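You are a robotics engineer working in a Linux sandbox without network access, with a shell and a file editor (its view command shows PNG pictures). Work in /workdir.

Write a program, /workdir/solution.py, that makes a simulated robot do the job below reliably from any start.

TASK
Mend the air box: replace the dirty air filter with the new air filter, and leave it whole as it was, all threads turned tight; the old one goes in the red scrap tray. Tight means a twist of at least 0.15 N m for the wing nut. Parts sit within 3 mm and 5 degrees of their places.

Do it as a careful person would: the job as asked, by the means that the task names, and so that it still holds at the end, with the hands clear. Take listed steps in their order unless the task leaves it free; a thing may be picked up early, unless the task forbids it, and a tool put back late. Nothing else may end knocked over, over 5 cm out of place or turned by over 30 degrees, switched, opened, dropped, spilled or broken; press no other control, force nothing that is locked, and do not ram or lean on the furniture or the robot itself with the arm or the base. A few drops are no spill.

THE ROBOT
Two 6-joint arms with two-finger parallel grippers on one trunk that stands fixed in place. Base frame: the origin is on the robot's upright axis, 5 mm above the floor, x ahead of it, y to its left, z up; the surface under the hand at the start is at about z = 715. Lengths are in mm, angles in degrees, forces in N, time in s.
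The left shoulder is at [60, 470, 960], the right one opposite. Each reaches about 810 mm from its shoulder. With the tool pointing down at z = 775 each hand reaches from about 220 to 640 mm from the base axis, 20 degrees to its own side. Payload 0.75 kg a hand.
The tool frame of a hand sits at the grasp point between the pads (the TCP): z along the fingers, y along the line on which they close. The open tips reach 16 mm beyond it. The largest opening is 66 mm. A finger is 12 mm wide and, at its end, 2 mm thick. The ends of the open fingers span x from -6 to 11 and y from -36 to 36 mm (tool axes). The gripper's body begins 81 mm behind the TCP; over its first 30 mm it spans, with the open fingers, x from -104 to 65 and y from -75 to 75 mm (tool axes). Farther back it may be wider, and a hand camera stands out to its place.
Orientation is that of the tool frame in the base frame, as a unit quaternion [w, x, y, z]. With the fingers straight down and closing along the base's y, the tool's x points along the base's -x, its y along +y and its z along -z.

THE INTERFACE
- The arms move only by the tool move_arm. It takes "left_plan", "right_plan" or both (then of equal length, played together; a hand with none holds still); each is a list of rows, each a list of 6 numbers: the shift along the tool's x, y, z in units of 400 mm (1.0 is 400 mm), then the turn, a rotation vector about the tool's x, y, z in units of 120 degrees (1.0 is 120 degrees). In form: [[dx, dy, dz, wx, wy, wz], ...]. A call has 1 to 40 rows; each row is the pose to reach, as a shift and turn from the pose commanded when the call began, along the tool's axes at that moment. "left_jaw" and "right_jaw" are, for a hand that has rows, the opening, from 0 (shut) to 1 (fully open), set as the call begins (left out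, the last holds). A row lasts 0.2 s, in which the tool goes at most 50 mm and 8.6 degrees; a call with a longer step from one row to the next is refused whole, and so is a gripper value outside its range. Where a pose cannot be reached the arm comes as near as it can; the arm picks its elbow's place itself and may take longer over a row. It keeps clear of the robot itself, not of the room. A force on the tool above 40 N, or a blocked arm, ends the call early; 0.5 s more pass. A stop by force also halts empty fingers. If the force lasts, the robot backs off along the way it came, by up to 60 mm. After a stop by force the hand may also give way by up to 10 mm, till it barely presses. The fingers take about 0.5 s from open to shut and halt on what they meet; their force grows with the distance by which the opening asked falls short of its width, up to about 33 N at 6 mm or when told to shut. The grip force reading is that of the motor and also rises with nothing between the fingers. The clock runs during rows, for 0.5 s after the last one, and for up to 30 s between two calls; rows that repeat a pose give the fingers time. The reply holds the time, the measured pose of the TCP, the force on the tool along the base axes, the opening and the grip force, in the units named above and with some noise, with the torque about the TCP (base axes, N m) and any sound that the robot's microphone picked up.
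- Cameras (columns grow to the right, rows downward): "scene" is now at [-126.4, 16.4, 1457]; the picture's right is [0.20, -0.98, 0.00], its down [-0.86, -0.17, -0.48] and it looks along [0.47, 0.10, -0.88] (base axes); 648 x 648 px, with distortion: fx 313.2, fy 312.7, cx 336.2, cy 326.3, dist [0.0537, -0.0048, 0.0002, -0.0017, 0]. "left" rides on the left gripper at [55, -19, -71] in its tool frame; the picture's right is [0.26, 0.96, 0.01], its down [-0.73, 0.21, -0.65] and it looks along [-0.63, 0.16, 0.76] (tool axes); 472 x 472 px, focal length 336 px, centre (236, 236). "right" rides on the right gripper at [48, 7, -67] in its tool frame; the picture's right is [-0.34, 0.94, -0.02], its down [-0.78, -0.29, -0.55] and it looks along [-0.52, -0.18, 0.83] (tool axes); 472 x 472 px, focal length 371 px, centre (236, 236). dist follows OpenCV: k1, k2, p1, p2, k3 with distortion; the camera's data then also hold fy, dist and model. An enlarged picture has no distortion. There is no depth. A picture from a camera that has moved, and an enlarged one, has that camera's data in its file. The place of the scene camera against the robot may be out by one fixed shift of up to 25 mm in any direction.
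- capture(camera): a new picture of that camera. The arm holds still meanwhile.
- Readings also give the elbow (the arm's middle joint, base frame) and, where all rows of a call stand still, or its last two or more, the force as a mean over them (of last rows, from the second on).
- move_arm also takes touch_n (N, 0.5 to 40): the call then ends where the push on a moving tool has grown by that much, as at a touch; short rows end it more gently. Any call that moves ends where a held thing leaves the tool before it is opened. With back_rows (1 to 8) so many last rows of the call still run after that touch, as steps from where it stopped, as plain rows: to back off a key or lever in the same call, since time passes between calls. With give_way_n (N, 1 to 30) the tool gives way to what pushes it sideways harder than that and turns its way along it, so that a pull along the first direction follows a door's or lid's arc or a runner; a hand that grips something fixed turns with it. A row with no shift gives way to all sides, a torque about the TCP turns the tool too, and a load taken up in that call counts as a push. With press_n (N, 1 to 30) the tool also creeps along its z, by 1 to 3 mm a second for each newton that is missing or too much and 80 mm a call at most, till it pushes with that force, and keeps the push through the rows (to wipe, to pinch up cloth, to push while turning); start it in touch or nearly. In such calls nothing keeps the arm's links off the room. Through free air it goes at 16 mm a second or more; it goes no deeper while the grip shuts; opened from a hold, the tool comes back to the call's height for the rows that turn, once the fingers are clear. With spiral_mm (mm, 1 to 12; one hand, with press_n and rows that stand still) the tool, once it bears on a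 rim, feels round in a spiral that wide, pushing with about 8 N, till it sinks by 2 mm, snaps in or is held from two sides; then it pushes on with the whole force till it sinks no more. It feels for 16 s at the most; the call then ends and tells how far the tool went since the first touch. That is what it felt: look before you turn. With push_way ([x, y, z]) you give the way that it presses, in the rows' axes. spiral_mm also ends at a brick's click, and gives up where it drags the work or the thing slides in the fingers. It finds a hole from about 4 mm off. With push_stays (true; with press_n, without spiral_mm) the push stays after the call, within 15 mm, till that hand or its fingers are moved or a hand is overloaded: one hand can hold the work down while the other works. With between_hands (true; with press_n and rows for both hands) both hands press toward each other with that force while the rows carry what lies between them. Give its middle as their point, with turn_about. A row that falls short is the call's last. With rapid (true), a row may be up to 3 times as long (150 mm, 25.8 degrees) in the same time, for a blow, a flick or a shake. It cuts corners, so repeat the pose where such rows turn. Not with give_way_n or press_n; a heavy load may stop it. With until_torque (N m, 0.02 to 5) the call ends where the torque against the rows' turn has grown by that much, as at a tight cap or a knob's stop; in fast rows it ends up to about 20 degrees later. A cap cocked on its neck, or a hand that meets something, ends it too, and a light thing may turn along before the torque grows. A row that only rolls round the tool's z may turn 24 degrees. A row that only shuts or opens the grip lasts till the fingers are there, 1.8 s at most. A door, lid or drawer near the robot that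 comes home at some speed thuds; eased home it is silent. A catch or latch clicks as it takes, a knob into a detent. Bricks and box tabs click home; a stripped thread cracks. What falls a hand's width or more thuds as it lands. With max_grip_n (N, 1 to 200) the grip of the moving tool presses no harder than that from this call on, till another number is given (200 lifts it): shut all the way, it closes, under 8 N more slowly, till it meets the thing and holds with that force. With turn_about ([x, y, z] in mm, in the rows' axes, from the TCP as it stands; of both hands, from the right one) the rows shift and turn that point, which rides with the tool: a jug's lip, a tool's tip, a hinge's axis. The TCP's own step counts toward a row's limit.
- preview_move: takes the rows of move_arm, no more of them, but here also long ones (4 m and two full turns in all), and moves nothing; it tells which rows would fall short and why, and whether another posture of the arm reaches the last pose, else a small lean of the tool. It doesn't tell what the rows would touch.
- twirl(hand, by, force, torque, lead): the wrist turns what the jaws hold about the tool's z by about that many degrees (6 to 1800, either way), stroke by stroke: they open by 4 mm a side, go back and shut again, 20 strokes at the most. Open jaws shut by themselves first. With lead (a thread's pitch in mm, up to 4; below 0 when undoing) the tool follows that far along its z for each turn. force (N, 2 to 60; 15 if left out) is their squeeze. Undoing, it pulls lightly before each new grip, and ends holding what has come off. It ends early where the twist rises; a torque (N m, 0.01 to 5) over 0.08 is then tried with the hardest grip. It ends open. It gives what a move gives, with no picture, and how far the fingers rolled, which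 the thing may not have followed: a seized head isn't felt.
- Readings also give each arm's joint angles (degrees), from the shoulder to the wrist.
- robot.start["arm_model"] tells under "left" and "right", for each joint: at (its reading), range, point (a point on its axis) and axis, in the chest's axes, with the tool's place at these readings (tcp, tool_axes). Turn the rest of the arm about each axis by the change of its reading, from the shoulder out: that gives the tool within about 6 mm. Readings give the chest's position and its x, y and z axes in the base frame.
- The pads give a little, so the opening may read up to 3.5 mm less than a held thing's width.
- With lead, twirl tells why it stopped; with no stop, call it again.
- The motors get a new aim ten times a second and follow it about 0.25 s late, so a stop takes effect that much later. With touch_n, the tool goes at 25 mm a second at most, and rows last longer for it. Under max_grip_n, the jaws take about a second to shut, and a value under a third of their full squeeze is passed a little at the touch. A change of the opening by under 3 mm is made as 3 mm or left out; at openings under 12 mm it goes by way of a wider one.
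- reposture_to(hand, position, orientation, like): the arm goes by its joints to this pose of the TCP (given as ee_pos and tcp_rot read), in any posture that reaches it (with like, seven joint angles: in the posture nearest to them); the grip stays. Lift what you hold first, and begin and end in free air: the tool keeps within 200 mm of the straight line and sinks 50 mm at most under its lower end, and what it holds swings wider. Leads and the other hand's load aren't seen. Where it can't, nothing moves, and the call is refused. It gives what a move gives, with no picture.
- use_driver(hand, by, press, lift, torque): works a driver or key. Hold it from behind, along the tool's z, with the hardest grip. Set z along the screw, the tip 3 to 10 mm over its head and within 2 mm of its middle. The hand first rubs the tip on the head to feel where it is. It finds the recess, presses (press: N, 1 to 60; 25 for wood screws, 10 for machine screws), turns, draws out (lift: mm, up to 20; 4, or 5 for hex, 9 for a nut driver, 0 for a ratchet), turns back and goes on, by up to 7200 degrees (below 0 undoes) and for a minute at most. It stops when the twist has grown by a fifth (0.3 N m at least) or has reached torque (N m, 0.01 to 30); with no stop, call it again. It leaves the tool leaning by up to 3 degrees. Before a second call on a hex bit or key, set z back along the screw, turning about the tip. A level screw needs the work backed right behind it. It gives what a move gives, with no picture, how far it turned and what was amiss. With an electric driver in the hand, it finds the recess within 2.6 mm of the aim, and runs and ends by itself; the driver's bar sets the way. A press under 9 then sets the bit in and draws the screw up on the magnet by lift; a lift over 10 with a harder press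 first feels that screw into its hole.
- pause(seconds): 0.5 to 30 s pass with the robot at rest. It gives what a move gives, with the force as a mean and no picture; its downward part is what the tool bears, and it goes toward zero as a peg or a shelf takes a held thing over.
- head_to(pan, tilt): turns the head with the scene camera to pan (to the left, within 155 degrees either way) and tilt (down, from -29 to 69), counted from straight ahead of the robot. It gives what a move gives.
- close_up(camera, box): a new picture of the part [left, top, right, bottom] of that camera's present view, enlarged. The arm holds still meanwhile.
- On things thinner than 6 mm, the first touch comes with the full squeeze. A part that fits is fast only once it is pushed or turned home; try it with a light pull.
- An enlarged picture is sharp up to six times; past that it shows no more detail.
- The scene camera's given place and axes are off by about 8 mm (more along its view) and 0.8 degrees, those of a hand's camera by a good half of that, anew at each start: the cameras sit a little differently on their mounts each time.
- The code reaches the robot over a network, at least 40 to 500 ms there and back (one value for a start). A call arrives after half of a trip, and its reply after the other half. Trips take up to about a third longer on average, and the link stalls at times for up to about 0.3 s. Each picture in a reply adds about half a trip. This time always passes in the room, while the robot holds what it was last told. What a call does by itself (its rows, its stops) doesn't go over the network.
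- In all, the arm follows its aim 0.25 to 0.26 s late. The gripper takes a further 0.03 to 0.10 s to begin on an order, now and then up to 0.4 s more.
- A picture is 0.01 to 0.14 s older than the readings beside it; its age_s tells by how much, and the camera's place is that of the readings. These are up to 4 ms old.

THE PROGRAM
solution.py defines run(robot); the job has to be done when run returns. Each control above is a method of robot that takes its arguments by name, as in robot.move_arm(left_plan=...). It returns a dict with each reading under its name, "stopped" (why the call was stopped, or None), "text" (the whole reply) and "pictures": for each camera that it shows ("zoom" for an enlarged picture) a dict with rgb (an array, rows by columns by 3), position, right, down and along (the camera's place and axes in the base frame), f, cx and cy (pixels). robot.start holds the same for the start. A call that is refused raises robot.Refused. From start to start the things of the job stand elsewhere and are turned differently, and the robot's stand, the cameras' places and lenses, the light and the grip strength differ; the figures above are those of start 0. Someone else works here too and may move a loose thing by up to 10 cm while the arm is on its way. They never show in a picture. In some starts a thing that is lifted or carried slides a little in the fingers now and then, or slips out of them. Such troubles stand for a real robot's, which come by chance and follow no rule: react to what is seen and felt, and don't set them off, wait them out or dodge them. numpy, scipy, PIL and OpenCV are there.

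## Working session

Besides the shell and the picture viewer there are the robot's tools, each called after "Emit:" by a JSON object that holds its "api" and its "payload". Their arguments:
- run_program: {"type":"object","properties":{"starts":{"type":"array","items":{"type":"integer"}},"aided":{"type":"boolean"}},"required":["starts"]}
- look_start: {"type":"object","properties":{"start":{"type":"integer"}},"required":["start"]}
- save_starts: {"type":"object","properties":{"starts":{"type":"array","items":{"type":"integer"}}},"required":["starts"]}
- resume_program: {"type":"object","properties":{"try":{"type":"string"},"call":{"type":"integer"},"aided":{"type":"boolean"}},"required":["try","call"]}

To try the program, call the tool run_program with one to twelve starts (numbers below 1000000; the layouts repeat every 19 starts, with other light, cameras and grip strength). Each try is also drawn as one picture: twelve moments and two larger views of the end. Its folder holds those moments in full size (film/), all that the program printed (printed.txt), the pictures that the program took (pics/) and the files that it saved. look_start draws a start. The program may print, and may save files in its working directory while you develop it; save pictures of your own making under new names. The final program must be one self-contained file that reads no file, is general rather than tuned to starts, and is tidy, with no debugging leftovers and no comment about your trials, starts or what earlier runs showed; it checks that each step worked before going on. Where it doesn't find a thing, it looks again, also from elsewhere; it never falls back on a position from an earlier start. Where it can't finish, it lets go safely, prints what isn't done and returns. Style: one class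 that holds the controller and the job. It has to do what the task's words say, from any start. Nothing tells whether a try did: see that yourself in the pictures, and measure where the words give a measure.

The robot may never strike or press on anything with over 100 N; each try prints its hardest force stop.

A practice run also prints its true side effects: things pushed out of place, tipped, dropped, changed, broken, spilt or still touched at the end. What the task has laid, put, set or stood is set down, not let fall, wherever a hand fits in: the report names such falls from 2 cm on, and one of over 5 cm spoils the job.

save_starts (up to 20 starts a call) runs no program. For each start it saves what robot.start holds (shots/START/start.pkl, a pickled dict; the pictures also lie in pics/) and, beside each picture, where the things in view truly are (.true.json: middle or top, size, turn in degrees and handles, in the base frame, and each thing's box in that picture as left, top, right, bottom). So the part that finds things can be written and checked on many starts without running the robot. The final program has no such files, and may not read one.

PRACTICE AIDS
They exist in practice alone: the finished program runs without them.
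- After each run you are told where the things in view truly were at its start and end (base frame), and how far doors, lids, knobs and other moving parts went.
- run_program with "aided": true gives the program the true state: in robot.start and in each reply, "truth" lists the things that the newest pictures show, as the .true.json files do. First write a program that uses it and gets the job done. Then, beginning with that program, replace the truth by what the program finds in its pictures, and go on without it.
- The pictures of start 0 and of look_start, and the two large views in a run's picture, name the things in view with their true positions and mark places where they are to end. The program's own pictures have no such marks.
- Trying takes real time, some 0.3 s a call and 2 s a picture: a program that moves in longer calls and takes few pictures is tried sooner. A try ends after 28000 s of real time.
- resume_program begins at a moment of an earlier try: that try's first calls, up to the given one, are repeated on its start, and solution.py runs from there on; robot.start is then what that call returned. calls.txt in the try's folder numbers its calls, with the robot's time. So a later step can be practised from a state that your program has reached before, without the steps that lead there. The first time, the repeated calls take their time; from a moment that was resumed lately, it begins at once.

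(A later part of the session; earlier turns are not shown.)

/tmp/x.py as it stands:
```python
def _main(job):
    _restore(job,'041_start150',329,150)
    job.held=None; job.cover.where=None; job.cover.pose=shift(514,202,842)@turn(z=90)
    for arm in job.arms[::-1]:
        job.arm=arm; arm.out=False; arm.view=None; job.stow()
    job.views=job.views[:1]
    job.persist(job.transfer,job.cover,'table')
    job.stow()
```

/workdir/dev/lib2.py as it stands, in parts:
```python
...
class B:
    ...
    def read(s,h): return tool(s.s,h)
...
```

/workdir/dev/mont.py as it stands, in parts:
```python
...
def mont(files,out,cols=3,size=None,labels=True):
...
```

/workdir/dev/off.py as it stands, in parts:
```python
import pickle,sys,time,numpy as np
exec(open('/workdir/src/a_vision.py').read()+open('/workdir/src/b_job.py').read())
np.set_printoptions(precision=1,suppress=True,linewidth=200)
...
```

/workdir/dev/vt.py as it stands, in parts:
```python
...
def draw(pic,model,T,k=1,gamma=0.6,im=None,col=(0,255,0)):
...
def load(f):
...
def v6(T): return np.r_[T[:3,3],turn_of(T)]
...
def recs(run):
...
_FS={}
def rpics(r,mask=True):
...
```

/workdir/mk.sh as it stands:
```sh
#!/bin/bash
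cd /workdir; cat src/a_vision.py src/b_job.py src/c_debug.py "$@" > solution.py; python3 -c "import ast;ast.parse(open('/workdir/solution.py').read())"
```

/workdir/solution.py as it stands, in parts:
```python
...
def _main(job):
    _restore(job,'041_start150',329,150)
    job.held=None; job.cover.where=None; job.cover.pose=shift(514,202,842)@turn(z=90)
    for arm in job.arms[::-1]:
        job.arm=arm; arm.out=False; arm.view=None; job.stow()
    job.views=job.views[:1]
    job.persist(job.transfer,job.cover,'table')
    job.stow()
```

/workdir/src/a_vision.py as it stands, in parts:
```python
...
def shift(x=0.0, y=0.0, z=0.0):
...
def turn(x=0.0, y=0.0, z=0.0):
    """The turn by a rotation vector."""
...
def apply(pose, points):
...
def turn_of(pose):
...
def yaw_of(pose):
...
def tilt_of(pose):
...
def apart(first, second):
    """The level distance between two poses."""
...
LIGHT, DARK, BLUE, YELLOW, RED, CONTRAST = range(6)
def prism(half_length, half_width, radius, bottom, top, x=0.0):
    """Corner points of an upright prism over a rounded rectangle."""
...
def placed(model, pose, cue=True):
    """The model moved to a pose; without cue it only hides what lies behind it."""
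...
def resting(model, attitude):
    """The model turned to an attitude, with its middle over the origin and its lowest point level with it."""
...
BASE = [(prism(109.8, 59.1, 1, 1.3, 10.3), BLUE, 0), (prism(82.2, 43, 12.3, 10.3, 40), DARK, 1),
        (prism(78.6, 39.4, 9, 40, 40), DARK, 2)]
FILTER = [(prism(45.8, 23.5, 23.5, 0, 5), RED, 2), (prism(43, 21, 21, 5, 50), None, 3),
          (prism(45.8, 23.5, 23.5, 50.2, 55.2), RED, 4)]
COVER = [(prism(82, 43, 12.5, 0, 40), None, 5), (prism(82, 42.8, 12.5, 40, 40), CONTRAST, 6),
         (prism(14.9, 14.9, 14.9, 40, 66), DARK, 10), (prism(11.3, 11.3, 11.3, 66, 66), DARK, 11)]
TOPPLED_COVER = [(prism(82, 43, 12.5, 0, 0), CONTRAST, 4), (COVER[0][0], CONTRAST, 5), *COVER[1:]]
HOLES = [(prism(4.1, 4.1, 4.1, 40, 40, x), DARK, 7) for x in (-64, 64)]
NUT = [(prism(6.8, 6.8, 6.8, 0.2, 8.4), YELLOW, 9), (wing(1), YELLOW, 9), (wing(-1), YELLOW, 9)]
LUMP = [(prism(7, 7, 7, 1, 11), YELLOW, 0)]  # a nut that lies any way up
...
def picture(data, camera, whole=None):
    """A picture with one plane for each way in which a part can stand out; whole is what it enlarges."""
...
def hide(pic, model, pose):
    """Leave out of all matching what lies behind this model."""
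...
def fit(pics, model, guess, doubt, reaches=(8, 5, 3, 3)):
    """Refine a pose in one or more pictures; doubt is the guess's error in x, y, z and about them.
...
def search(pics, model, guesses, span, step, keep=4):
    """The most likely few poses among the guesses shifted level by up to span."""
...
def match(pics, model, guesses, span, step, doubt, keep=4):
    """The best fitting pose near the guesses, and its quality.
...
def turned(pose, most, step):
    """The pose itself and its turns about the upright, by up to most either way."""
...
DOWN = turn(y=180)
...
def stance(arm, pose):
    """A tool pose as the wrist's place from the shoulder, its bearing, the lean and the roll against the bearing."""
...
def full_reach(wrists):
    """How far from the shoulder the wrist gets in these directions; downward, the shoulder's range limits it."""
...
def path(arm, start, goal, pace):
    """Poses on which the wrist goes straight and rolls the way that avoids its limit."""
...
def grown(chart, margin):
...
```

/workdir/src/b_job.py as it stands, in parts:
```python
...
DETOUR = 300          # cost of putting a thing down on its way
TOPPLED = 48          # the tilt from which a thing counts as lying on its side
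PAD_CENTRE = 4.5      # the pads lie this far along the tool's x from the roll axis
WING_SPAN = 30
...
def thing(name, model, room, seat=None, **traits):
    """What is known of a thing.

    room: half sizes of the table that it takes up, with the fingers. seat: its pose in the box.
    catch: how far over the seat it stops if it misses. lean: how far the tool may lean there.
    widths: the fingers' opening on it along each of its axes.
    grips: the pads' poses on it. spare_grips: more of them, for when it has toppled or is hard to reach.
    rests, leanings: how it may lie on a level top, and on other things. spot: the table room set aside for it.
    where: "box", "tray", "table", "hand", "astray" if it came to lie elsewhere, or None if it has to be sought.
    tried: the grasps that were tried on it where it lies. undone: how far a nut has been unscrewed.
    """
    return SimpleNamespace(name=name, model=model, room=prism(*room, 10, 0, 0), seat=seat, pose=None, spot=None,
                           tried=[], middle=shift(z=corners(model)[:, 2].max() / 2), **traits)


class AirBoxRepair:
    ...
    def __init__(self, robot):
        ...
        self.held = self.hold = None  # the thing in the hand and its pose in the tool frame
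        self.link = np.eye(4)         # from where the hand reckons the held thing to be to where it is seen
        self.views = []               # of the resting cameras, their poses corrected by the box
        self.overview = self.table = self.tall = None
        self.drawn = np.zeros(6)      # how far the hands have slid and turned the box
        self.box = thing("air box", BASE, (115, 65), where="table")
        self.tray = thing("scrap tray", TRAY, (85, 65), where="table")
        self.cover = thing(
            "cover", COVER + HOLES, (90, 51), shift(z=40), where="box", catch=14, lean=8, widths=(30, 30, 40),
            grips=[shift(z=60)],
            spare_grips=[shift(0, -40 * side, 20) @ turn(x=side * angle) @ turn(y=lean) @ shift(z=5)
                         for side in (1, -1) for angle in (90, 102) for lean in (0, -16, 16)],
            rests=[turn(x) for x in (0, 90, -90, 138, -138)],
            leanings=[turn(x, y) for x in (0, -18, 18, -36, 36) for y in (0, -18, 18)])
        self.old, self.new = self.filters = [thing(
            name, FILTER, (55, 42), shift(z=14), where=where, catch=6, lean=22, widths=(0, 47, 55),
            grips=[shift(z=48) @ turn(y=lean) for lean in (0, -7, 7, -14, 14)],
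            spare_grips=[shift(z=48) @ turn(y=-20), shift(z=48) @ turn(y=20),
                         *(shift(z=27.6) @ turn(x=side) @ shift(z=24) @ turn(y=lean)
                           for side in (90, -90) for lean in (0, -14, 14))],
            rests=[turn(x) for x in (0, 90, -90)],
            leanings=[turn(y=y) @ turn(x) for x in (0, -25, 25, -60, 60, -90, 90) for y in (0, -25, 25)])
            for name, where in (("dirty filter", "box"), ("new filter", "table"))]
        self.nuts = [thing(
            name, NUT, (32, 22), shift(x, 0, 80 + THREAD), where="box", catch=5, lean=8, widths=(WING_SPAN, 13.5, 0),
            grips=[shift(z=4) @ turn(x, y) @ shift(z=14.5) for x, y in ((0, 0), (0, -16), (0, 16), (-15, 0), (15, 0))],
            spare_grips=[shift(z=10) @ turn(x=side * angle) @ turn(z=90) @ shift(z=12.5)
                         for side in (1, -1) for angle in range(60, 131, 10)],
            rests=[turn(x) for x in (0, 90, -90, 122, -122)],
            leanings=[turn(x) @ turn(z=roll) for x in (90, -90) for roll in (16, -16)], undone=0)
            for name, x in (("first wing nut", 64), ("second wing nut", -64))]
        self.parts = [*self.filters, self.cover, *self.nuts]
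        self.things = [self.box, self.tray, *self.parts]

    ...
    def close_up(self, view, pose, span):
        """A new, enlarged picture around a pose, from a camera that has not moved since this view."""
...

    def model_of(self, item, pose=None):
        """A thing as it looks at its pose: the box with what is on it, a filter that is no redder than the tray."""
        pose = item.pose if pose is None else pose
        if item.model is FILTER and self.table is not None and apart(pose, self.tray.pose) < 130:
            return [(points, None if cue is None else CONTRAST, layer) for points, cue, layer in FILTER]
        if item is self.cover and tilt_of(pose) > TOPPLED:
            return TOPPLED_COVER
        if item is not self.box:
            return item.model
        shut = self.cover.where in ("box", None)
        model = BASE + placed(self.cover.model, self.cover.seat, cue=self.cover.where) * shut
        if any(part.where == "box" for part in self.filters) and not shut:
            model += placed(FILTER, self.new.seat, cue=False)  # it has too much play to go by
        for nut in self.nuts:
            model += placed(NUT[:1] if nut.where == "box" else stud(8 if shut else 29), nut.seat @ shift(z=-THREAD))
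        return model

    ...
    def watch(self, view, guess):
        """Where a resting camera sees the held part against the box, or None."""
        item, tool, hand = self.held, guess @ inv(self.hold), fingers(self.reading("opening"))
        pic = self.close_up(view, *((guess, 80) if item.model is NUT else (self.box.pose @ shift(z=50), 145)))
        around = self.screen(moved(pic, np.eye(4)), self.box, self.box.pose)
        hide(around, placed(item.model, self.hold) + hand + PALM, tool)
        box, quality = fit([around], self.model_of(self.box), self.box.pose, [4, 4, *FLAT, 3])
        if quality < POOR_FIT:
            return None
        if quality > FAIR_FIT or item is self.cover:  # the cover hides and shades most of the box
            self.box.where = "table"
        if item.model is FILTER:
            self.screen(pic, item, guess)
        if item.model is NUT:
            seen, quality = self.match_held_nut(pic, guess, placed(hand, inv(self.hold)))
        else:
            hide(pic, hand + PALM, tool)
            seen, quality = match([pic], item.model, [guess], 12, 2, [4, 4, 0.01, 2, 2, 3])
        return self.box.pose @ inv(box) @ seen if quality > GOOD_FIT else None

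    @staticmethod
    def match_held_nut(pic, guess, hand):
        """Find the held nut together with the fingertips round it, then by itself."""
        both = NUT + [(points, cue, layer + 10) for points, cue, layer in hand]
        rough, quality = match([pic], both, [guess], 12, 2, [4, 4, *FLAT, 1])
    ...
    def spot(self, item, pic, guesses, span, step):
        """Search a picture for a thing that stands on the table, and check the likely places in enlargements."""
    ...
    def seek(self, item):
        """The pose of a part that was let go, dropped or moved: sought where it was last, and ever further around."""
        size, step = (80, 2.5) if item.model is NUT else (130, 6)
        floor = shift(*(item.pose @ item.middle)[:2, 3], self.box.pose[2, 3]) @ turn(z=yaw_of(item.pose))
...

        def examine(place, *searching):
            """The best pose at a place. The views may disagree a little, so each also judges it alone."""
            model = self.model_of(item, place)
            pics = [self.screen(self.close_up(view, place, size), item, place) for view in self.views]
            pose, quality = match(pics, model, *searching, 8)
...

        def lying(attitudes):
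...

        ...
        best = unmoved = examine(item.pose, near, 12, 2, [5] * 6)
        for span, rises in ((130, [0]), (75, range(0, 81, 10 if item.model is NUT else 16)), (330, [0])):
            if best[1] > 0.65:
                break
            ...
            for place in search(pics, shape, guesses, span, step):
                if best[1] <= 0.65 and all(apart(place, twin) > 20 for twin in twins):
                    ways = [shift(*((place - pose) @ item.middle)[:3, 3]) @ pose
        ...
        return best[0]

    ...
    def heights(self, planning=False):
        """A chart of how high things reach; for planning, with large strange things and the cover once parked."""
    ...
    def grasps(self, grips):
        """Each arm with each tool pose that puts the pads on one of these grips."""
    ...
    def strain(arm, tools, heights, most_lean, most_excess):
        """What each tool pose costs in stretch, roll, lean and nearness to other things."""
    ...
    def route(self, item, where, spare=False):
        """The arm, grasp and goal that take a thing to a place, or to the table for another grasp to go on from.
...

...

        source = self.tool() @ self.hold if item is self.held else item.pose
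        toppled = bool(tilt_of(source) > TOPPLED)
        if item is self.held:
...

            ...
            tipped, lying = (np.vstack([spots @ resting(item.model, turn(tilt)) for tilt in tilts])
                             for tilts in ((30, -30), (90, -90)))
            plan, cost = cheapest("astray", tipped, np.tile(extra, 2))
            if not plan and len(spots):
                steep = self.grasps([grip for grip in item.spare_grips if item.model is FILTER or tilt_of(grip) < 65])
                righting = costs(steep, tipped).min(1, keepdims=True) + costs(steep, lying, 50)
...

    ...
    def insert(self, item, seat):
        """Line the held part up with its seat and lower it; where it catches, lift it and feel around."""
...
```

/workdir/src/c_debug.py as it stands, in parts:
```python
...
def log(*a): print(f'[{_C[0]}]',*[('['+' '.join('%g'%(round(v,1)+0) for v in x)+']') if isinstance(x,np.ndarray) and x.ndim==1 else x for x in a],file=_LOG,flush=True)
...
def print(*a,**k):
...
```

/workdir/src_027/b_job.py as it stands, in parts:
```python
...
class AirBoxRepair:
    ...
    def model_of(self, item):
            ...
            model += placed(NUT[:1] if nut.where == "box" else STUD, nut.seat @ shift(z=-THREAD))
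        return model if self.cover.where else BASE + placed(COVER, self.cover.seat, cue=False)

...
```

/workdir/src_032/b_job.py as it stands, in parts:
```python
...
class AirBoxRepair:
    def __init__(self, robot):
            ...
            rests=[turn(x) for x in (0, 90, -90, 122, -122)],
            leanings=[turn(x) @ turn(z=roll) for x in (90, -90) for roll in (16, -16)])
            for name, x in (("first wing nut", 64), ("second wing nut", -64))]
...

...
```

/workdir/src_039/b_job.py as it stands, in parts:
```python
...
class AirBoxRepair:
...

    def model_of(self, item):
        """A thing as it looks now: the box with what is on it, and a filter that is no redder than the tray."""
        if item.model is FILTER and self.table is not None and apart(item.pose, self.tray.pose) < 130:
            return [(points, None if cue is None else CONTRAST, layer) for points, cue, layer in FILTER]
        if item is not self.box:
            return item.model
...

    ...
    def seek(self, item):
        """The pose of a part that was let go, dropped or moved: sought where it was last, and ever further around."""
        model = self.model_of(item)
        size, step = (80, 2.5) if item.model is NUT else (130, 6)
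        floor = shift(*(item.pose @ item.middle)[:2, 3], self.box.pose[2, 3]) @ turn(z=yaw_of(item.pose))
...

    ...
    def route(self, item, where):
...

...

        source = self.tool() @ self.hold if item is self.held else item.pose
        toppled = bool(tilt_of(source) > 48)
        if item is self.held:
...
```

```bash
cd /workdir && cut -c1-130 runs/048_start150/log.txt | grep -v registered_ | head -70
```

```text
[6] persist cover table left t 461.9
[6] find cover left t 461.9
[15]   #6 examine_cover slr q 0.15 [515.8 201.1 840.5 87.8 2] chg [1.8 -0.9 -1.5 0.3 -2 -2.2] 
[21]   #7 examine_cover slr q 0.29 [384.3 191.1 773.7 90.4 138.2] chg [0.4 1.1 -0.2 1.5 0.2 0.4] 3s
[24]   #8 examine_cover slr q 0.24 [378.7 191.7 759.3 78 90.3] chg [-1 0.8 1.4 -0.4 0.4 0] 3s
[27]   #9 examine_cover slr q 0.28 [378.1 164.5 775.3 78.3 138.4] chg [-0.3 -0.1 1.4 -0.4 0.5 0.3] 3s
[30]   #10 examine_cover slr q 0.26 [378.6 146.9 773.9 78.3 138.5] chg [0.2 0.3 0 0.1 0.5 0.3] 3s
[36]   #11 examine_cover slr q 0.44 [561.1 215.7 779.5 116.5 92.8] chg [-24.9 -28.3 32.6 -20.7 91.2 21.2] 
[39]   #12 examine_cover slr q 0.36 [557.8 226.8 787.5 126.4 90.9] chg [-12 4.1 31.2 4.2 92.4 32.7] 
[42]   #13 examine_cover slr q 0.75 [559.7 230.7 780.3 118.3 91.3] chg [-1.7 -0.8 29.6 -65.1 36 -24.2] 
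[42]   find astray [48.8 -144.9 25.4 31.9 91.3] true [44.7 -260 -38.4 0 138]
[42] transfer cover table left t 461.9
[42] !! transfer AxisError(1, 1, None) 
      TRUTH [('black air box', [415.0, 191.0, 758.0], -93.0, 0), ('new air filter', [462.0, -64.0, 741.0], -128.0, 0), ('grey air 
[42] Traceback (most recent call last):
  File "solution.py", line 1810, in run
    try: _main(job)
  File "solution.py", line 1820, in _main
    job.persist(job.transfer,job.cover,'table')
  File "solution.py", line 1644, in persist
    if step(*arguments):
  File "solution.py", line 1401, in transfer
    arm, grasp, goal, kind = self.any_route(item, where)
  File "solution.py", line 1206, in any_route
    plan = self.route(item, where) or self.route(item, where, spare=True)
  File "solution.py", line 1198, in route
    righting = costs(steep, tipped).min(1, keepdims=True) + costs(steep, lying, 50)
    return umr_minimum(a, axis, None, out, keepdims, initial, where)
numpy.exceptions.AxisError: axis 1 is out of bounds for array of dimension 1

[42] END real 92 cpu 45 mem 234
```

```bash
cd /workdir && python3 - <<'E'
import cv2,glob,numpy as np
a=cv2.imread(glob.glob('runs/048_start150/013_*jpg')[0])
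cv2.imwrite('/tmp/m.png',cv2.resize(a,None,fx=.6,fy=.6,interpolation=cv2.INTER_AREA))
E
cat dev/vt.py
```

```text
import sys,pickle,json,glob,time; sys.path[:0]=['/workdir/dev','/workdir/src']
from a_vision import *
from mont import mont
np.set_printoptions(precision=2,suppress=True,linewidth=200)
def draw(pic,model,T,k=1,gamma=0.6,im=None,col=(0,255,0)):
    if im is None: im=cv2.resize((255*(pic.rgb[...,::-1]/255.)**gamma).astype(np.uint8),None,fx=k,fy=k,interpolation=cv2.INTER_CUBIC)
    P,uv,n,c=traced(pic,model,T)
    for u in (uv+.5)*k-.5:
        if abs(u).max()<5000: cv2.circle(im,tuple(np.round(u*16).astype(int)),14,col,-1,cv2.LINE_AA,4)
    return im
def load(f):
    d=pickle.load(open(f,'rb')); p=picture(d['pic']); p.rgb=d['pic']['rgb']; p.st=d['state']; return p
def truth(st,name):
    return [shift(*t['centre'][:2],t['foot_top_z'][0])@turn(z=t['yaw']) for t in (st['truth'] if isinstance(st,dict) else st) if t['name']==name]
def v6(T): return np.r_[T[:3,3],turn_of(T)]
def crop(im,u,h):
    return cv2.getRectSubPix(im,(2*h,2*h),(float(round(u[0])),float(round(u[1]))))
def fmask(p,h='left'):
    w=p.st[h+'_opening']/2
    for sg in (1,-1):
        P=[[x,sg*(w+y),z] for z,xs,ys in ((17,(-1,11),(-.5,3)),(-40,(-20,24),(-.5,30))) for x in xs for y in ys]+[[-30,sg*(w+y),-62] for y in (-.5,60)]
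        cv2.fillConvexPoly(p.clear,cv2.convexHull(project(p,apply(p.st['tool'],P)).astype(np.int32)),0)
def shot(s):
    st=pickle.load(open(f'/workdir/shots/{s}/start.pkl','rb')); d=dict(st['pictures']['scene']); j=json.load(open(f'/workdir/shots/{s}/pics/000_scene.json'))
    K=np.array([[d['f'],0,d['cx']],[0,j.get('fy',d['f']),d['cy']],[0,0,1]]); K2=K.copy(); K2[1,1]=d['f']
    d['rgb']=cv2.undistort(d['rgb'],K,np.array(j.get('dist',[0.]*5)),None,K2); p=picture(d,'scene'); p.rgb=d['rgb']; p.st=st
    t=json.load(open(f'/workdir/shots/{s}/pics/000_scene.true.json')); p.tr=t if isinstance(t,list) else t.get('things',t)
    return p
def recs(run):
    R=pickle.load(open(f'/workdir/runs/{run}/rec.pk','rb'))
    for r in R: r['run']=run
    return R
def recpic(r):
    cs=[int(l.split()[0]) for l in open(f"/workdir/runs/{r['run']}/calls.txt") if 'capture' in l or 'close_up' in l]
    fs=sorted([x for x in glob.glob(f"/workdir/runs/{r['run']}/pics/*.png") if '/000_' not in x],key=lambda x:int(x.split('/')[-1].split('_')[0]))
    f=fs[r['idx']] if 'idx' in r else fs[cs.index(r['call'])]
    rgb=cv2.imread(f)[...,::-1].copy()
    p=picture(dict(rgb=rgb,right=[1,0,0],down=[0,1,0],along=[0,0,1],position=[0,0,0],f=r['f'],cx=0,cy=0),'x'); p.rgb=rgb
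    p.pose=r['cam']; p.centre=r['c']; p.clear=np.float32(np.unpackbits(r['clear'])[:p.clear.size].reshape(p.clear.shape)); return p
_FS={}
def rpics(r,mask=True):
    if r['run'] not in _FS: _FS[r['run']]=sorted([x for x in glob.glob(f"/workdir/runs/{r['run']}/pics/*.png") if '/000_' not in x],key=lambda x:int(x.split('/')[-1].split('_')[0]))
    out=[]
    for d in r['pics']:
        rgb=cv2.imread(_FS[r['run']][d['idx']])[...,::-1].copy()
        p=picture(dict(rgb=rgb,right=[1,0,0],down=[0,1,0],along=[0,0,1],position=[0,0,0],f=d['f'],cx=0,cy=0),'x'); p.rgb=rgb
        p.pose=d['cam']; p.centre=d['c']
        if mask: p.clear=np.float32(np.unpackbits(d['clear'])[:p.clear.size].reshape(p.clear.shape))
        out.append(p)
    return out
```

View /tmp/m.png

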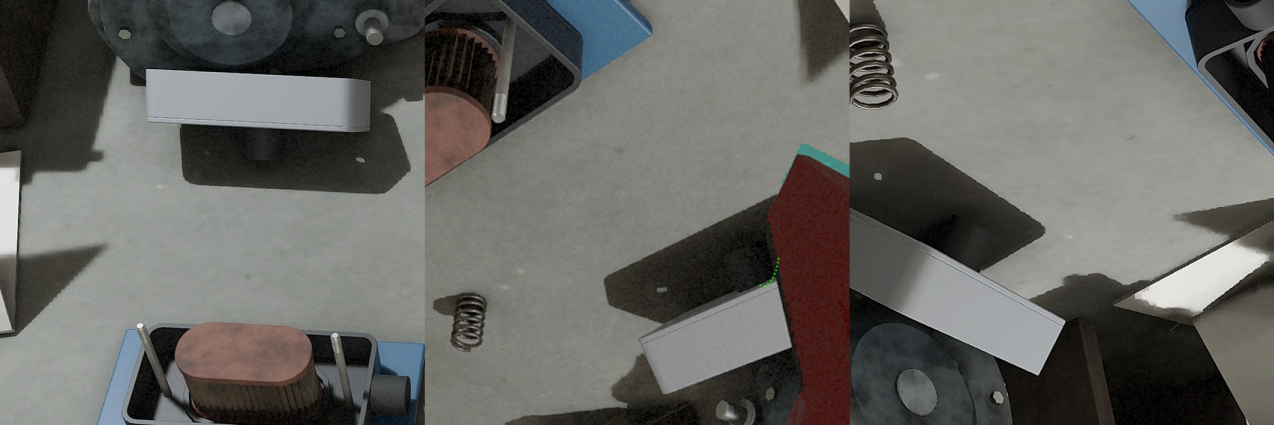

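```bash
cd /workdir && cat > /tmp/t.py <<'E'
import sys; sys.path.insert(0,'/workdir/dev')
from vt import *
import vt
R=recs('045_start150'); r=R[9]; pics=rpics(r)
z=r['box'][2,3]
true=shift(676,222,z)@turn(z=87)@resting(COVER,turn(-138))
print(v6(true),true[:3,2])
T,q=match(pics,TOPPLED_COVER,[true],18,3.6,[5,5,5,8,8,8],8); print(q,v6(T),[round(fit([p],TOPPLED_COVER,T,[2]*6,(12,8,5,3))[1],2) for p in pics])
ims=[draw(p,TOPPLED_COVER,T) for p in pics]
# coarse pictures: the three before a record
def before(r):
    out=[]
    for d in r['pics']:
        F=vt._FS[r['run']]
        def P(i):
            j=json.load(open(F[i][:-4]+'.json')); j['rgb']=cv2.imread(F[i])[...,::-1].copy(); p=picture(j,'x'); p.rgb=j['rgb']; return p
        a,b=P(d['idx']),P(d['idx']-3); b.pose=d['cam']@inv(a.pose)@b.pose; out.append(b)
    return out
floor=shift(560,210,z)@turn(z=90)
G=[p for x in (0,90,-90,138,-138) for p in turned(floor,84,12)@resting(COVER,turn(x))]
for k,span in ((7,130),(15,330)):
    ps=before(R[k])
    for hid in (0,1):
        if hid:
            for p in ps: hide(p,BASE,r['box'])
        t=time.time(); print(span,hid,[np.r_[(c@shift(z=33))[:2,3],yaw_of(c),tilt_of(c)].round().tolist() for c in search(ps,TOPPLED_COVER,G,span,6,6)],time.time()-t)
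mont(ims+[draw(p,TOPPLED_COVER,T) for p in ps],'/tmp/m.png',3,480)
for run in ('030_start21','034_start72'):
    for r in recs(run):
        if r['tag'].endswith('cover') and r['tag'][:4] in('exam','seek') and r['q']>.55 and abs(r['T'][2,3]-r['box'][2,3])<10:
            print(run,r['n'],r['q'],fit(rpics(r),TOPPLED_COVER,r['T'],[5]*6)[1])
E
python3 /tmp/t.py
```

```text
[ 698.05  220.84  773.92 -105.1   -99.74   38.29] [-0.67  0.04 -0.74]
0.40167674 [ 695.15  219.6   776.75 -110.99  -94.13   40.52] [np.float32(0.8), np.float32(0.7), np.float32(0.64)]
130 0 [[674.0, 192.0, 90.0, 138.0], [656.0, 210.0, 90.0, 138.0], [656.0, 180.0, 90.0, 138.0], [686.0, 222.0, 78.0, 138.0], [614.0, 180.0, 90.0, 138.0], [680.0, 240.0, 90.0, 138.0]] 1.825122594833374
130 1 [[674.0, 192.0, 90.0, 138.0], [656.0, 210.0, 90.0, 138.0], [656.0, 180.0, 90.0, 138.0], [686.0, 222.0, 78.0, 138.0], [614.0, 180.0, 90.0, 138.0], [680.0, 240.0, 90.0, 138.0]] 2.41141676902771
330 0 [[752.0, -54.0, 102.0, 138.0], [674.0, 192.0, 90.0, 138.0], [386.0, 150.0, 90.0, 0.0], [656.0, 180.0, 90.0, 138.0], [404.0, 150.0, 78.0, 138.0], [410.0, 186.0, 90.0, 138.0]] 17.070494651794434
330 1 [[752.0, -54.0, 102.0, 138.0], [674.0, 192.0, 90.0, 138.0], [656.0, 180.0, 90.0, 138.0], [680.0, 216.0, 90.0, 138.0], [752.0, -72.0, 102.0, 138.0], [764.0, -120.0, 102.0, 138.0]] 15.924789428710938
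030_start21 130 0.8841643 0.8756032
034_start72 126 0.8469945 0.83931607
```

View /tmp/m.png

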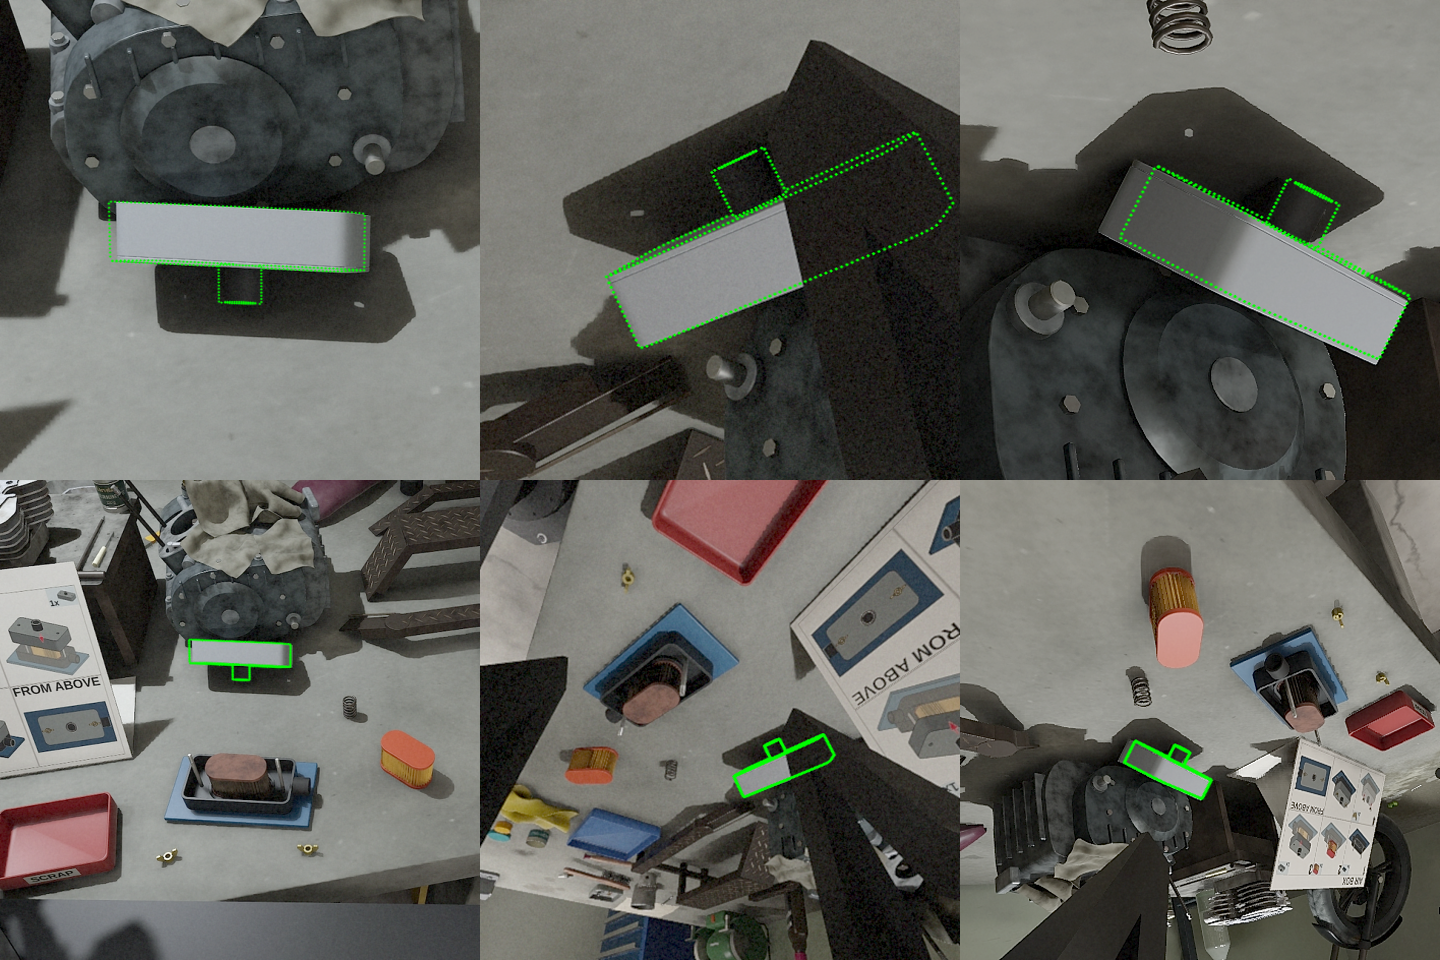

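```bash
cd /workdir && cat > /tmp/t.py <<'E'
import sys; sys.path.insert(0,'/workdir/dev')
from vt import *
from multiprocessing import Pool
cv2.setNumThreads(1)
NEW=TOPPLED_COVER+HOLES
def one(run):
    out=[]
    for r in recs(run):
        if r['tag'].endswith('cover') and r['q']>.4:
            d={'sigh':[6,6,4,2,2,6],'watc':[4,4,.01,2,2,3],'exam':[5]*6}[r['tag'][:4]]
            if 'hold' in r['tag']: d=[3,1,3,.3,2,4]
            p=rpics(r); T0,q0=fit(p,COVER+HOLES,r['T'],d); T,q=fit(p,NEW,r['T'],d)
            out.append((r['tag']+str(len(p)),q0,q,norm((T-T0)[:3,3]),norm(turn_of(T@inv(T0))),run,r['n']))
    return out
runs=[d.split('/')[-1] for d in sorted(glob.glob('/workdir/runs/03[679]_*'))]
with Pool(2) as P: A=sum(P.map(one,runs),[])
for tag in sorted({a[0] for a in A}):
    X=np.array([a[1:5] for a in A if a[0]==tag])
    print(tag,len(X)); print(np.percentile(X,[0,5,50,95,100],axis=0).T)
E
timeout 570 python3 /tmp/t.py
```

```text
examine_cover3 38
[[0.57 0.63 0.8  0.86 0.9 ]
 [0.61 0.64 0.8  0.89 0.9 ]
 [0.02 0.05 0.33 1.16 1.39]
 [0.03 0.05 0.24 0.72 1.31]]
sight_cover1 188
[[0.73 0.84 0.93 0.99 0.99]
 [0.73 0.84 0.93 0.99 0.99]
 [0.   0.   0.   0.   0.17]
 [0.   0.   0.   0.   0.12]]
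sight_hold_cover1 122
[[0.49 0.68 0.82 0.93 0.97]
 [0.49 0.68 0.82 0.93 0.97]
 [0.   0.   0.   0.   0.  ]
 [0.   0.   0.   0.   0.  ]]
watch_cover1 374
[[0.61 0.79 0.89 0.97 0.99]
 [0.65 0.81 0.9  0.96 0.98]
 [0.   0.07 0.31 2.75 7.06]
 [0.02 0.05 0.26 1.64 4.33]]
```

```bash
cd /workdir && cat > /tmp/t.py <<'E'
import sys; sys.path.insert(0,'/workdir/dev')
from vt import *
from multiprocessing import Pool
cv2.setNumThreads(1)
NEW=TOPPLED_COVER+HOLES
def one(run):
    out=[];R=recs(run)
    for r0,r in zip(R,R[1:]):
        if r['tag']=='watch_cover' and r['q']>.55 and r0['tag']=='wfit_box':
            c=[t for t in r['truth'] if 'cover' in t['name']]; b=[t for t in r['truth'] if t['name']=='black air box']
            if not(c and b): continue
            p=rpics(r); e=[]
            for m in (COVER+HOLES,NEW):
                T,q=match(p,m,[r['g']],12,2,[4,4,.01,2,2,3])
                d=apply(T,[0,0,33])-apply(r0['T'],[0,0,45.6])-np.subtract(c[0]['centre'],b[0]['centre'])
                ray=(T-p[0].pose)[:3,3]; ray/=norm(ray); e+=[norm(d-ray*(ray@d)),abs(tilt_of(T)-c[0]['tilt'])]
            out.append(e)
    return out
runs=[d.split('/')[-1] for d in sorted(glob.glob('/workdir/runs/03[79]_*'))]
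with Pool(2) as P: A=np.array(sum(P.map(one,runs),[]))
print(len(A)); print(np.percentile(A,[50,90,97,100],axis=0).T)
E
timeout 570 python3 /tmp/t.py; python3 - <<'E'
a=open('src/a_vision.py').read(); b=open('src/b_job.py').read()
def rep(s,x,y,n=1):
    assert s.count(x)==n,(x,s.count(x)); return s.replace(x,y)
i=a.index("COVER = [(prism(82, 43, 12.5, 0, 40), None"); j=a.index("NUT = [")
a=a[:i]+'''COVER = [(prism(82, 43, 12.5, 0, 0), CONTRAST, 4), (prism(82, 43, 12.5, 0, 40), CONTRAST, 5),
         (prism(82, 42.8, 12.5, 40, 40), CONTRAST, 6), *((prism(4.1, 4.1, 4.1, 40, 40, x), DARK, 7) for x in (-64, 64)),
         (prism(14.9, 14.9, 14.9, 40, 66), DARK, 10), (prism(11.3, 11.3, 11.3, 66, 66), DARK, 11)]
'''+a[j:]
b=rep(b,"COVER + HOLES","COVER")
b=rep(b,"placed(self.cover.model,","placed(COVER,")
b=rep(b,"TOPPLED = 48          # the tilt from which a thing counts as lying on its side\n","")
b=rep(b,"bool(tilt_of(source) > TOPPLED)","bool(tilt_of(source) > 48)")
b=rep(b,'''    def model_of(self, item, pose=None):
        """A thing as it looks at its pose: the box with what is on it, a filter that is no redder than the tray."""
        pose = item.pose if pose is None else pose
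        if item.model is FILTER and self.table is not None and apart(pose, self.tray.pose) < 130:
            return [(points, None if cue is None else CONTRAST, layer) for points, cue, layer in FILTER]
        if item is self.cover and tilt_of(pose) > TOPPLED:
            return TOPPLED_COVER
''','''    def model_of(self, item):
        """A thing as it looks now: the box with what is on it, and a filter that is no redder than the tray."""
        if item.model is FILTER and self.table is not None and apart(item.pose, self.tray.pose) < 130:
            return [(points, None if cue is None else CONTRAST, layer) for points, cue, layer in FILTER]
''')
b=rep(b,'''        size, step = (80''','''        model = self.model_of(item)
        size, step = (80''')
b=rep(b,'''            model = self.model_of(item, place)
''','')
i=b.index("        for span, rises in ((130, [0])"); j=b.index("                if best[1] <= 0.65 and all(")
b=b[:i]+'''        if item.model is NUT:
            shape, on_table, aloft = LUMP, [[floor]], [shift(z=rise) @ floor for rise in range(0, 81, 10)]
        else:
            shape, on_table = model, [lying([rest]) for rest in item.rests]
            aloft = [shift(z=rise) @ pose for rise in range(0, 81, 16) for pose in lying(item.leanings)]
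        for span, guesses in (*itertools.product([130], on_table), (75, aloft), *itertools.product([330], on_table)):
            if best[1] > 0.65:
                break
            pics = [self.close_up(view, floor, span + size - 40) for view in self.views]
            for place in search(pics, shape, guesses, span, step):
'''+b[j:]
b=rep(b,"if item.model is FILTER or tilt_of(grip) < 65]","if item.model is not NUT or tilt_of(grip) < 65]")
open('src/a_vision.py','w').write(a); open('src/b_job.py','w').write(b)
E
awk 'length>120{print FILENAME": "FNR}' src/a_vision.py src/b_job.py
sed -i 's/    job.persist(job.transfer/    job.step_back()\n    job.persist(job.transfer/' /tmp/x.py; ./mk.sh /tmp/x.py
```

```text
210
[[0.63 1.33 2.08 3.97]
 [0.51 0.93 1.11 2.02]
 [0.57 1.28 1.73 3.12]
 [0.52 0.93 1.2  1.66]]
```

Emit:
{"api": "resume_program", "payload": {"try": "040_start150", "call": 327, "aided": true}}

```text
start 150: the program ran to its end; ended at 696 s after 186 calls; force stops 0; side effects: none; picture: runs/049_start150/film.png
truly, at the start (base frame, mm): black air box middle [415.0, 191.0, 758.0], turned -93.0 degrees; new air filter middle [462.0, -64.0, 741.0], turned -128.0 degrees; grey air box cover middle [415.0, 191.0, 786.0], turned -93.0 degrees; wing nut middle [419.0, 255.0, 801.0], turned -93.0 degrees; wing nut middle [412.0, 127.0, 801.0], turned -93.0 degrees; scrap top [316.0, 448.0, 717.0], turned -77.0 degrees; valve spring middle [583.0, 30.0, 732.0], turned -32.0 degrees; red scrap tray middle [316.0, 448.0, 730.0], turned -77.0 degrees; air box leaflet middle [530.0, 609.0, 846.0], turned -78.0 degrees; T-handle scraper middle [770.0, 467.0, 907.0], turned -179.0 degrees; cream-handled pick middle [775.0, 441.0, 906.0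], turned -2.0 degrees; cylinder head middle [779.0, 602.0, 953.0], turned -86.0 degrees
truly, at the end (base frame, mm): black air box middle [415.0, 191.0, 758.0], turned -93.0 degrees; new air filter middle [462.0, -64.0, 741.0], turned -128.0 degrees; grey air box cover middle [677.0, 222.0, 747.0], turned -93.0 degrees; wing nut middle [297.0, 284.0, 721.0], turned 119.0 degrees; wing nut middle [312.0, 82.0, 721.0], turned 90.0 degrees; dirty air filter middle [414.0, 191.0, 755.0], turned -94.0 degrees; scrap top [316.0, 448.0, 717.0], turned -77.0 degrees; red scrap tray middle [316.0, 448.0, 730.0], turned -77.0 degrees; air box leaflet middle [530.0, 609.0, 846.0], turned -78.0 degrees; yellow cloth middle [465.0, -365.0, 730.0], its own corners [[396.0, -318.0, 714.0], [453.0, -398.0, 714.0], [572.0, -425.0, 714.0], [568.0, -312.0, 723.0]], 24% lying open
CRASH
```

```bash
cd /workdir && cut -c1-130 runs/049_start150/log.txt | grep -vE "examine_cover slr q 0.[012]" | head -70
```

```text
[7]   #0 registered_ s q 0.66 [419.4 193.5 704.4 86.1 1.3] chg [5.2 3 -10.5 -0.2 -1.2 -0.5] 
[8]   #1 registered_ s q 0.85 [414.3 191.9 711.6 86.4 0.1] chg [-5.1 -1.6 7.2 0.3 1.2 0.3] 
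[9]   #2 registered_ l q 0.85 [426.7 155.1 720.3 85.2 5.5] chg [14.7 -35.9 5.4 -4.4 -3.3 -1.1] 
[10]   #3 registered_ l q 0.71 [418.3 180.8 700.7 86.1 0.7] chg [-1 2.7 2.6 0.9 1.3 0.4] 
[11]   #4 registered_ r q 0.74 [438.4 204.2 714.6 83.5 2.9] chg [26.4 13.2 -0.3 1.3 2.6 -2.9] 
[12]   #5 registered_ r q 0.67 [415.7 206.5 705.8 84.9 3.8] chg [0.2 1.4 -0.5 -0.1 0.2 0] 
[12] persist cover table left t 461.9
[12] find cover left t 461.9
[13]   #6 registered_ s q 0.65 [415.3 192.1 709.8 86.2 0.7] chg [3.2 1.1 -5.1 -0.4 -0.5 -0.2] 
[14]   #7 registered_ s q 0.82 [412.7 191.3 714.1 86.5 0.2] chg [-2.6 -0.8 4.3 0.5 0.4 0.3] 
[15]   #8 registered_ l q 0.87 [411.8 191.2 715.2 86.5 0.2] chg [-0.2 0.1 0.3 0.1 -0.2 0] 
[16]   #9 registered_ l q 0.70 [412.1 191.2 715 86.4 0.2] chg [0.2 -0.1 -0.2 0 0.4 0] 
[17]   #10 registered_ r q 0.76 [411.8 189.9 715.2 86.5 0.2] chg [-0.2 -1.2 0.3 0.2 -0.1 0] 
[18]   #11 registered_ r q 0.69 [412.1 191.7 714.9 86.5 0.1] chg [0.3 1.7 -0.6 -0.1 0.1 0] 
[33]   #15 examine_cover slr q 0.36 [396.2 179.4 716 87.8 18.9] chg [8.2 19.4 1.1 2.1 -18.8 -2.6] 4s
[36]   #16 examine_cover slr q 0.34 [399.1 209.6 713.1 87.2 17.2] chg [11.1 -4.4 -1.8 -2 -17.1 9.1] 4s
[42]   #17 examine_cover slr q 0.31 [379.2 177 779.5 87.8 136.3] chg [-0.5 -13.8 21.6 7 45.8 9.8] 4s
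[48]   #19 examine_cover slr q 0.38 [346.6 165.1 762.5 87.5 92.8] chg [-14.4 -12.9 4.6 1.9 2.8 -2.4] 4s
[57]   #21 examine_cover slr q 0.38 [346.8 166 762.4 87.3 92.8] chg [-74.2 12 4.5 -4.1 -177.2 -2.1] 4s
[60]   #22 examine_cover slr q 0.37 [347 166.1 762.1 87.6 92.6] chg [-73.3 -24.7 4.2 14.9 -176.9 -2.5] 4s
[63]   #23 examine_cover slr q 0.46 [625.3 204.5 780.8 88.1 130.5] chg [-47.7 20.5 22.9 -1.2 -139.5 -3.6] 3s
[66]   #24 examine_cover slr q 0.32 [348.4 171.1 760 88.1 92.8] chg [-73.7 -13.4 2.1 69.9 -164.2 -5.5] 4s
[81]   #28 examine_cover slr q 0.32 [398.6 217 715.9 88.4 18.9] chg [14.2 -4.5 -58 15.2 -156.2 -8.5] 4s
[90]   #30 examine_cover slr q 0.38 [386 153.9 774 87 144.1] chg [-22.1 8.8 0.1 -15.8 -76.5 15.6] 4s
[93]   #31 examine_cover slr q 0.34 [384.2 190.9 772.9 89 136.9] chg [-24 27.9 -1 -15.3 -84 15.6] 4s
[117]   #37 examine_cover slr q 0.32 [392.2 150 719.8 76.3 25.9] chg [10.2 8 4.9 -14.8 -21.7 -34.1] 3s
[123]   #39 examine_cover slr q 0.33 [392.2 149.9 719.8 76.3 26] chg [10.2 7.9 4.9 -26 -6.3 48.4] 4s
[126]   #40 examine_cover slr q 0.36 [396.4 179.6 715.7 87.9 18.9] chg [8.4 19.6 0.8 2.3 -18.8 -2.5] 3s
[132]   #41 examine_cover slr q 0.33 [380.1 177.3 781.7 88 139.6] chg [0.4 -13.5 23.8 7.8 49.1 10.2] 3s
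[138]   #43 examine_cover slr q 0.35 [345.2 165.6 761.9 86.9 90.4] chg [2.2 5.6 4 0.8 0.4 -3.1] 4s
[147]   #45 examine_cover slr q 0.34 [344.1 157.3 757.4 89.2 86.2] chg [-76.9 -2.7 -0.5 1.5 176 6.8] 4s
[162]   #49 examine_cover slr q 0.45 [625.4 185.3 779.3 88.3 131.7] chg [-10.5 -28.7 5.4 2.2 -6.3 -1.8] 3s
[165]   #50 examine_cover slr q 0.44 [625.4 185.2 779.5 88.1 131.2] chg [-10.5 1.2 5.5 2.1 -6.8 -2] 3s
[177]   #53 examine_cover slr q 0.34 [691.4 189.5 779 93.5 137.3] chg [-6.7 -0.5 5 5.1 0.6 3.6] 3s
[180]   #54 examine_cover slr q 0.45 [702.2 214.4 775.5 84.9 139.8] chg [-1.8 0.4 1.6 0 -1.8 -5.1] 3s
[183]   #55 examine_cover slr q 0.45 [702.3 214.4 775.3 84.7 139.7] chg [-1.8 -17.6 1.4 0.1 -1.7 -5.3] 3s
[186]   find astray [41.1 -288.3 20.4 -1.8 139.7] true [44.7 -260 -38.4 0 138]
[186] transfer cover table left t 461.9
[186] !! transfer RuntimeError('there is no way to take the cover to the table') 
      TRUTH [('black air box', [415.0, 191.0, 758.0], -93.0, 0), ('new air filter', [462.0, -64.0, 741.0], -128.0, 0), ('grey air 
[186] Traceback (most recent call last):
  File "solution.py", line 1807, in run
    try: _main(job)
  File "solution.py", line 1818, in _main
    job.persist(job.transfer,job.cover,'table')
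  File "solution.py", line 1641, in persist
    if step(*arguments):
  File "solution.py", line 1398, in transfer
    arm, grasp, goal, kind = self.any_route(item, where)
  File "solution.py", line 1205, in any_route
    raise RuntimeError(f"there is no way to take the {item.name} to the {where}")
RuntimeError: there is no way to take the cover to the table

[186] END real 440 cpu 220 mem 310
```

```bash
cd /workdir && cat > /tmp/o.py <<'E'
exec(open('/workdir/dev/off.py').read().split("if __name__")[0])
s=load('049_start150',12); it=s.cover; z=s.box.pose[2,3]
it.pose=shift(680,216,z)@turn(z=85)@resting(COVER,turn(-139)); it.where='astray'
H=grown(s.heights(planning=True),15); H0=grown(s.heights(),15)
for arm,g in s.grasps(it.spare_grips):
    T=it.pose@g
    if tilt_of(T@DOWN)<55 and arm.name=='left':
        w=stance(arm,T)[0]
        print(arm.name,'lean %.0f roll %.0f w %.0f full %.0f str %.2f'%(tilt_of(T@DOWN),stance(arm,T)[3],norm(w),full_reach(w),T[:3,2]@w/norm(w)),[s.strain(arm,T[None],h,50,110) for h in (H,H0,H*0)])
def show():
    p=s.route(it,'table'); return '-' if not p else '%s %.0f>%.0f t%.0f'%(p[0].name[0],tilt_of(it.pose@p[1]@DOWN),tilt_of(p[2]@p[1]@DOWN),tilt_of(p[2]))
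for x,y in ((680,216),(600,200),(540,120)):
  for t in (90,138):
    o=[]
    for yaw in range(0,360,45):
        it.pose=shift(x,y,z)@turn(z=yaw)@resting(COVER,turn(-t)); o.append(show())
    print(x,y,t,o)
E
python3 /tmp/o.py
```

```text
left lean 49 roll 113 w 504 full 581 str 0.75 [array([100493.6]), array([100352.8]), array([100352.8])]
left lean 49 roll -66 w 508 full 581 str 0.74 [array([100468.2]), array([100350.3]), array([100350.3])]
left lean 51 roll 125 w 534 full 580 str 0.56 [array([100497.6]), array([100377.5]), array([100377.5])]
left lean 51 roll -54 w 539 full 580 str 0.55 [array([100486.2]), array([100376.8]), array([100376.8])]
left lean 51 roll 99 w 493 full 578 str 0.83 [array([100637.4]), array([100392.4]), array([100373.7])]
left lean 51 roll -80 w 493 full 579 str 0.83 [array([100415.5]), array([100372.5]), array([100372.5])]
left lean 37 roll 111 w 532 full 590 str 0.58 [array([100305.7]), array([230.7]), array([230.7])]
left lean 37 roll -68 w 535 full 590 str 0.57 [array([228.4]), array([228.4]), array([228.4])]
left lean 40 roll 122 w 559 full 589 str 0.42 [array([276.6]), array([269.1]), array([269.1])]
left lean 40 roll -57 w 564 full 588 str 0.41 [array([281.5]), array([268.6]), array([268.6])]
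left lean 40 roll 100 w 520 full 588 str 0.66 [array([100574.1]), array([100257.]), array([100257.])]
left lean 40 roll -79 w 520 full 589 str 0.66 [array([100320.1]), array([100255.8]), array([100255.8])]
680 216 90 ['-', '-', '-', '-', '-', '-', '-', '-']
680 216 138 ['-', '-', '-', '-', '-', '-', '-', '-']
600 200 90 ['-', '-', '-', '-', '-', '-', '-', '-']
600 200 138 ['-', '-', '-', '-', '-', '-', '-', '-']
540 120 90 ['-', '-', '-', '-', '-', '-', '-', '-']
540 120 138 ['-', '-', '-', '-', '-', '-', '-', '-']
```

```bash
cd /workdir && cat > /tmp/o.py <<'E'
import sys,glob,re
src=open('/workdir/dev/off.py').read().split("if __name__")[0]
src=src.replace("open('/workdir/src/b_job.py').read()","open('/workdir/src/b_job.py').read().replace('(30, -30), (90','(TIP, -TIP), (90')")
exec(src)
from multiprocessing import Pool
cv2.setNumThreads(1)
def one(run):
    global TIP
    n=int(re.search(r'\[(\d+)\] persist cover table',open(f'/workdir/runs/{run}/log.txt').read()).group(1))
    s=load(run,n); it=s.cover; z=s.box.pose[2,3]; it.where='astray'; out=run
    for TIP in (30,43):
        o=[]
        for t,f in ((90,0),(138,0),(138,180)):
            it.pose=it.spot@turn(z=f)@resting(COVER,turn(-t))
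            p=s.route(it,'table'); o.append('-' if not p else '%s%.0f>%.0f t%.0f'%(p[0].name[0],tilt_of(it.pose@p[1]@DOWN),tilt_of(p[2]@p[1]@DOWN),tilt_of(p[2])))
        out+=' '+str(o)
    return out
runs=['041_start150']+[d.split('/')[-1] for d in sorted(glob.glob('/workdir/runs/039_*'))]
with Pool(2) as P: print('\n'.join(P.map(one,runs)))
E
python3 /tmp/o.py
```

```text
041_start150 ['-', '-', '-'] ['l0>47 t43', 'l36>12 t90', '-']
039_start115 ['l0>60 t30', 'l50>61 t30', '-'] ['l0>47 t43', 'l50>49 t43', '-']
039_start124 ['-', '-', '-'] ['l16>49 t43', '-', '-']
039_start125 ['-', '-', '-'] ['r0>47 t43', 'r36>59 t43', '-']
039_start126 ['r0>60 t30', 'r48>60 t30', 'r48>60 t30'] ['r0>47 t43', 'r48>47 t43', 'r48>47 t43']
039_start127 ['l16>61 t30', '-', '-'] ['l0>47 t43', '-', '-']
039_start128 ['r0>60 t30', 'r48>60 t30', 'r48>60 t30'] ['r0>47 t43', 'r48>47 t43', 'r48>47 t43']
039_start129 ['r0>60 t30', 'r48>60 t30', 'r48>60 t30'] ['r0>47 t43', 'r48>47 t43', 'r48>47 t43']
039_start130 ['l0>60 t30', 'l48>60 t30', 'l48>60 t30'] ['l0>47 t43', 'l48>47 t43', 'l48>47 t43']
039_start133 ['r0>60 t30', 'l39>20 t90', 'r48>60 t30'] ['r0>47 t43', 'l39>60 t43', 'r48>47 t43']
039_start134 ['l0>60 t30', '-', '-'] ['l0>47 t43', '-', '-']
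039_start137 ['-', '-', 'r39>20 t90'] ['l0>47 t43', 'l48>47 t43', 'r39>60 t43']
039_start141 ['r16>61 t30', 'r36>12 t90', 'l39>20 t90'] ['l0>47 t43', 'r36>59 t43', 'l48>47 t43']
```

```bash
cd /workdir && python3 - <<'E'
b=open('src/b_job.py').read()
def rep(s,x,y,n=1):
    assert s.count(x)==n,(x,s.count(x)); return s.replace(x,y)
b=rep(b,"((30, -30), (90, -90))","((item.tip, -item.tip), (90, -90))")
b=rep(b,"catch=14, lean=8,","catch=14, lean=8, tip=43,")
b=rep(b,"catch=6, lean=22,","catch=6, lean=22, tip=30,")
b=rep(b,'''catch=5, lean=8, widths=(WING_SPAN, 13.5, 0),
''','''catch=5, lean=8, tip=30,
            widths=(WING_SPAN, 13.5, 0), undone=0,
''')
b=rep(b,"for roll in (16, -16)], undone=0)","for roll in (16, -16)])")
b=rep(b,"    widths: the fingers' opening on it along each of its axes.\n","    tip: a tilt from which it rights itself. widths: the fingers' opening on it along each of its axes.\n")
b=rep(b,'''            for place in search(pics, shape, guesses, span, step):
''','''            for pic in pics * (span > 130):
                hide(pic, BASE, self.box.pose)
            for place in search(pics, shape, guesses, span, step):
''')
open('src/b_job.py','w').write(b)
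E
./mk.sh /tmp/x.py
```

```text
(no output)
```

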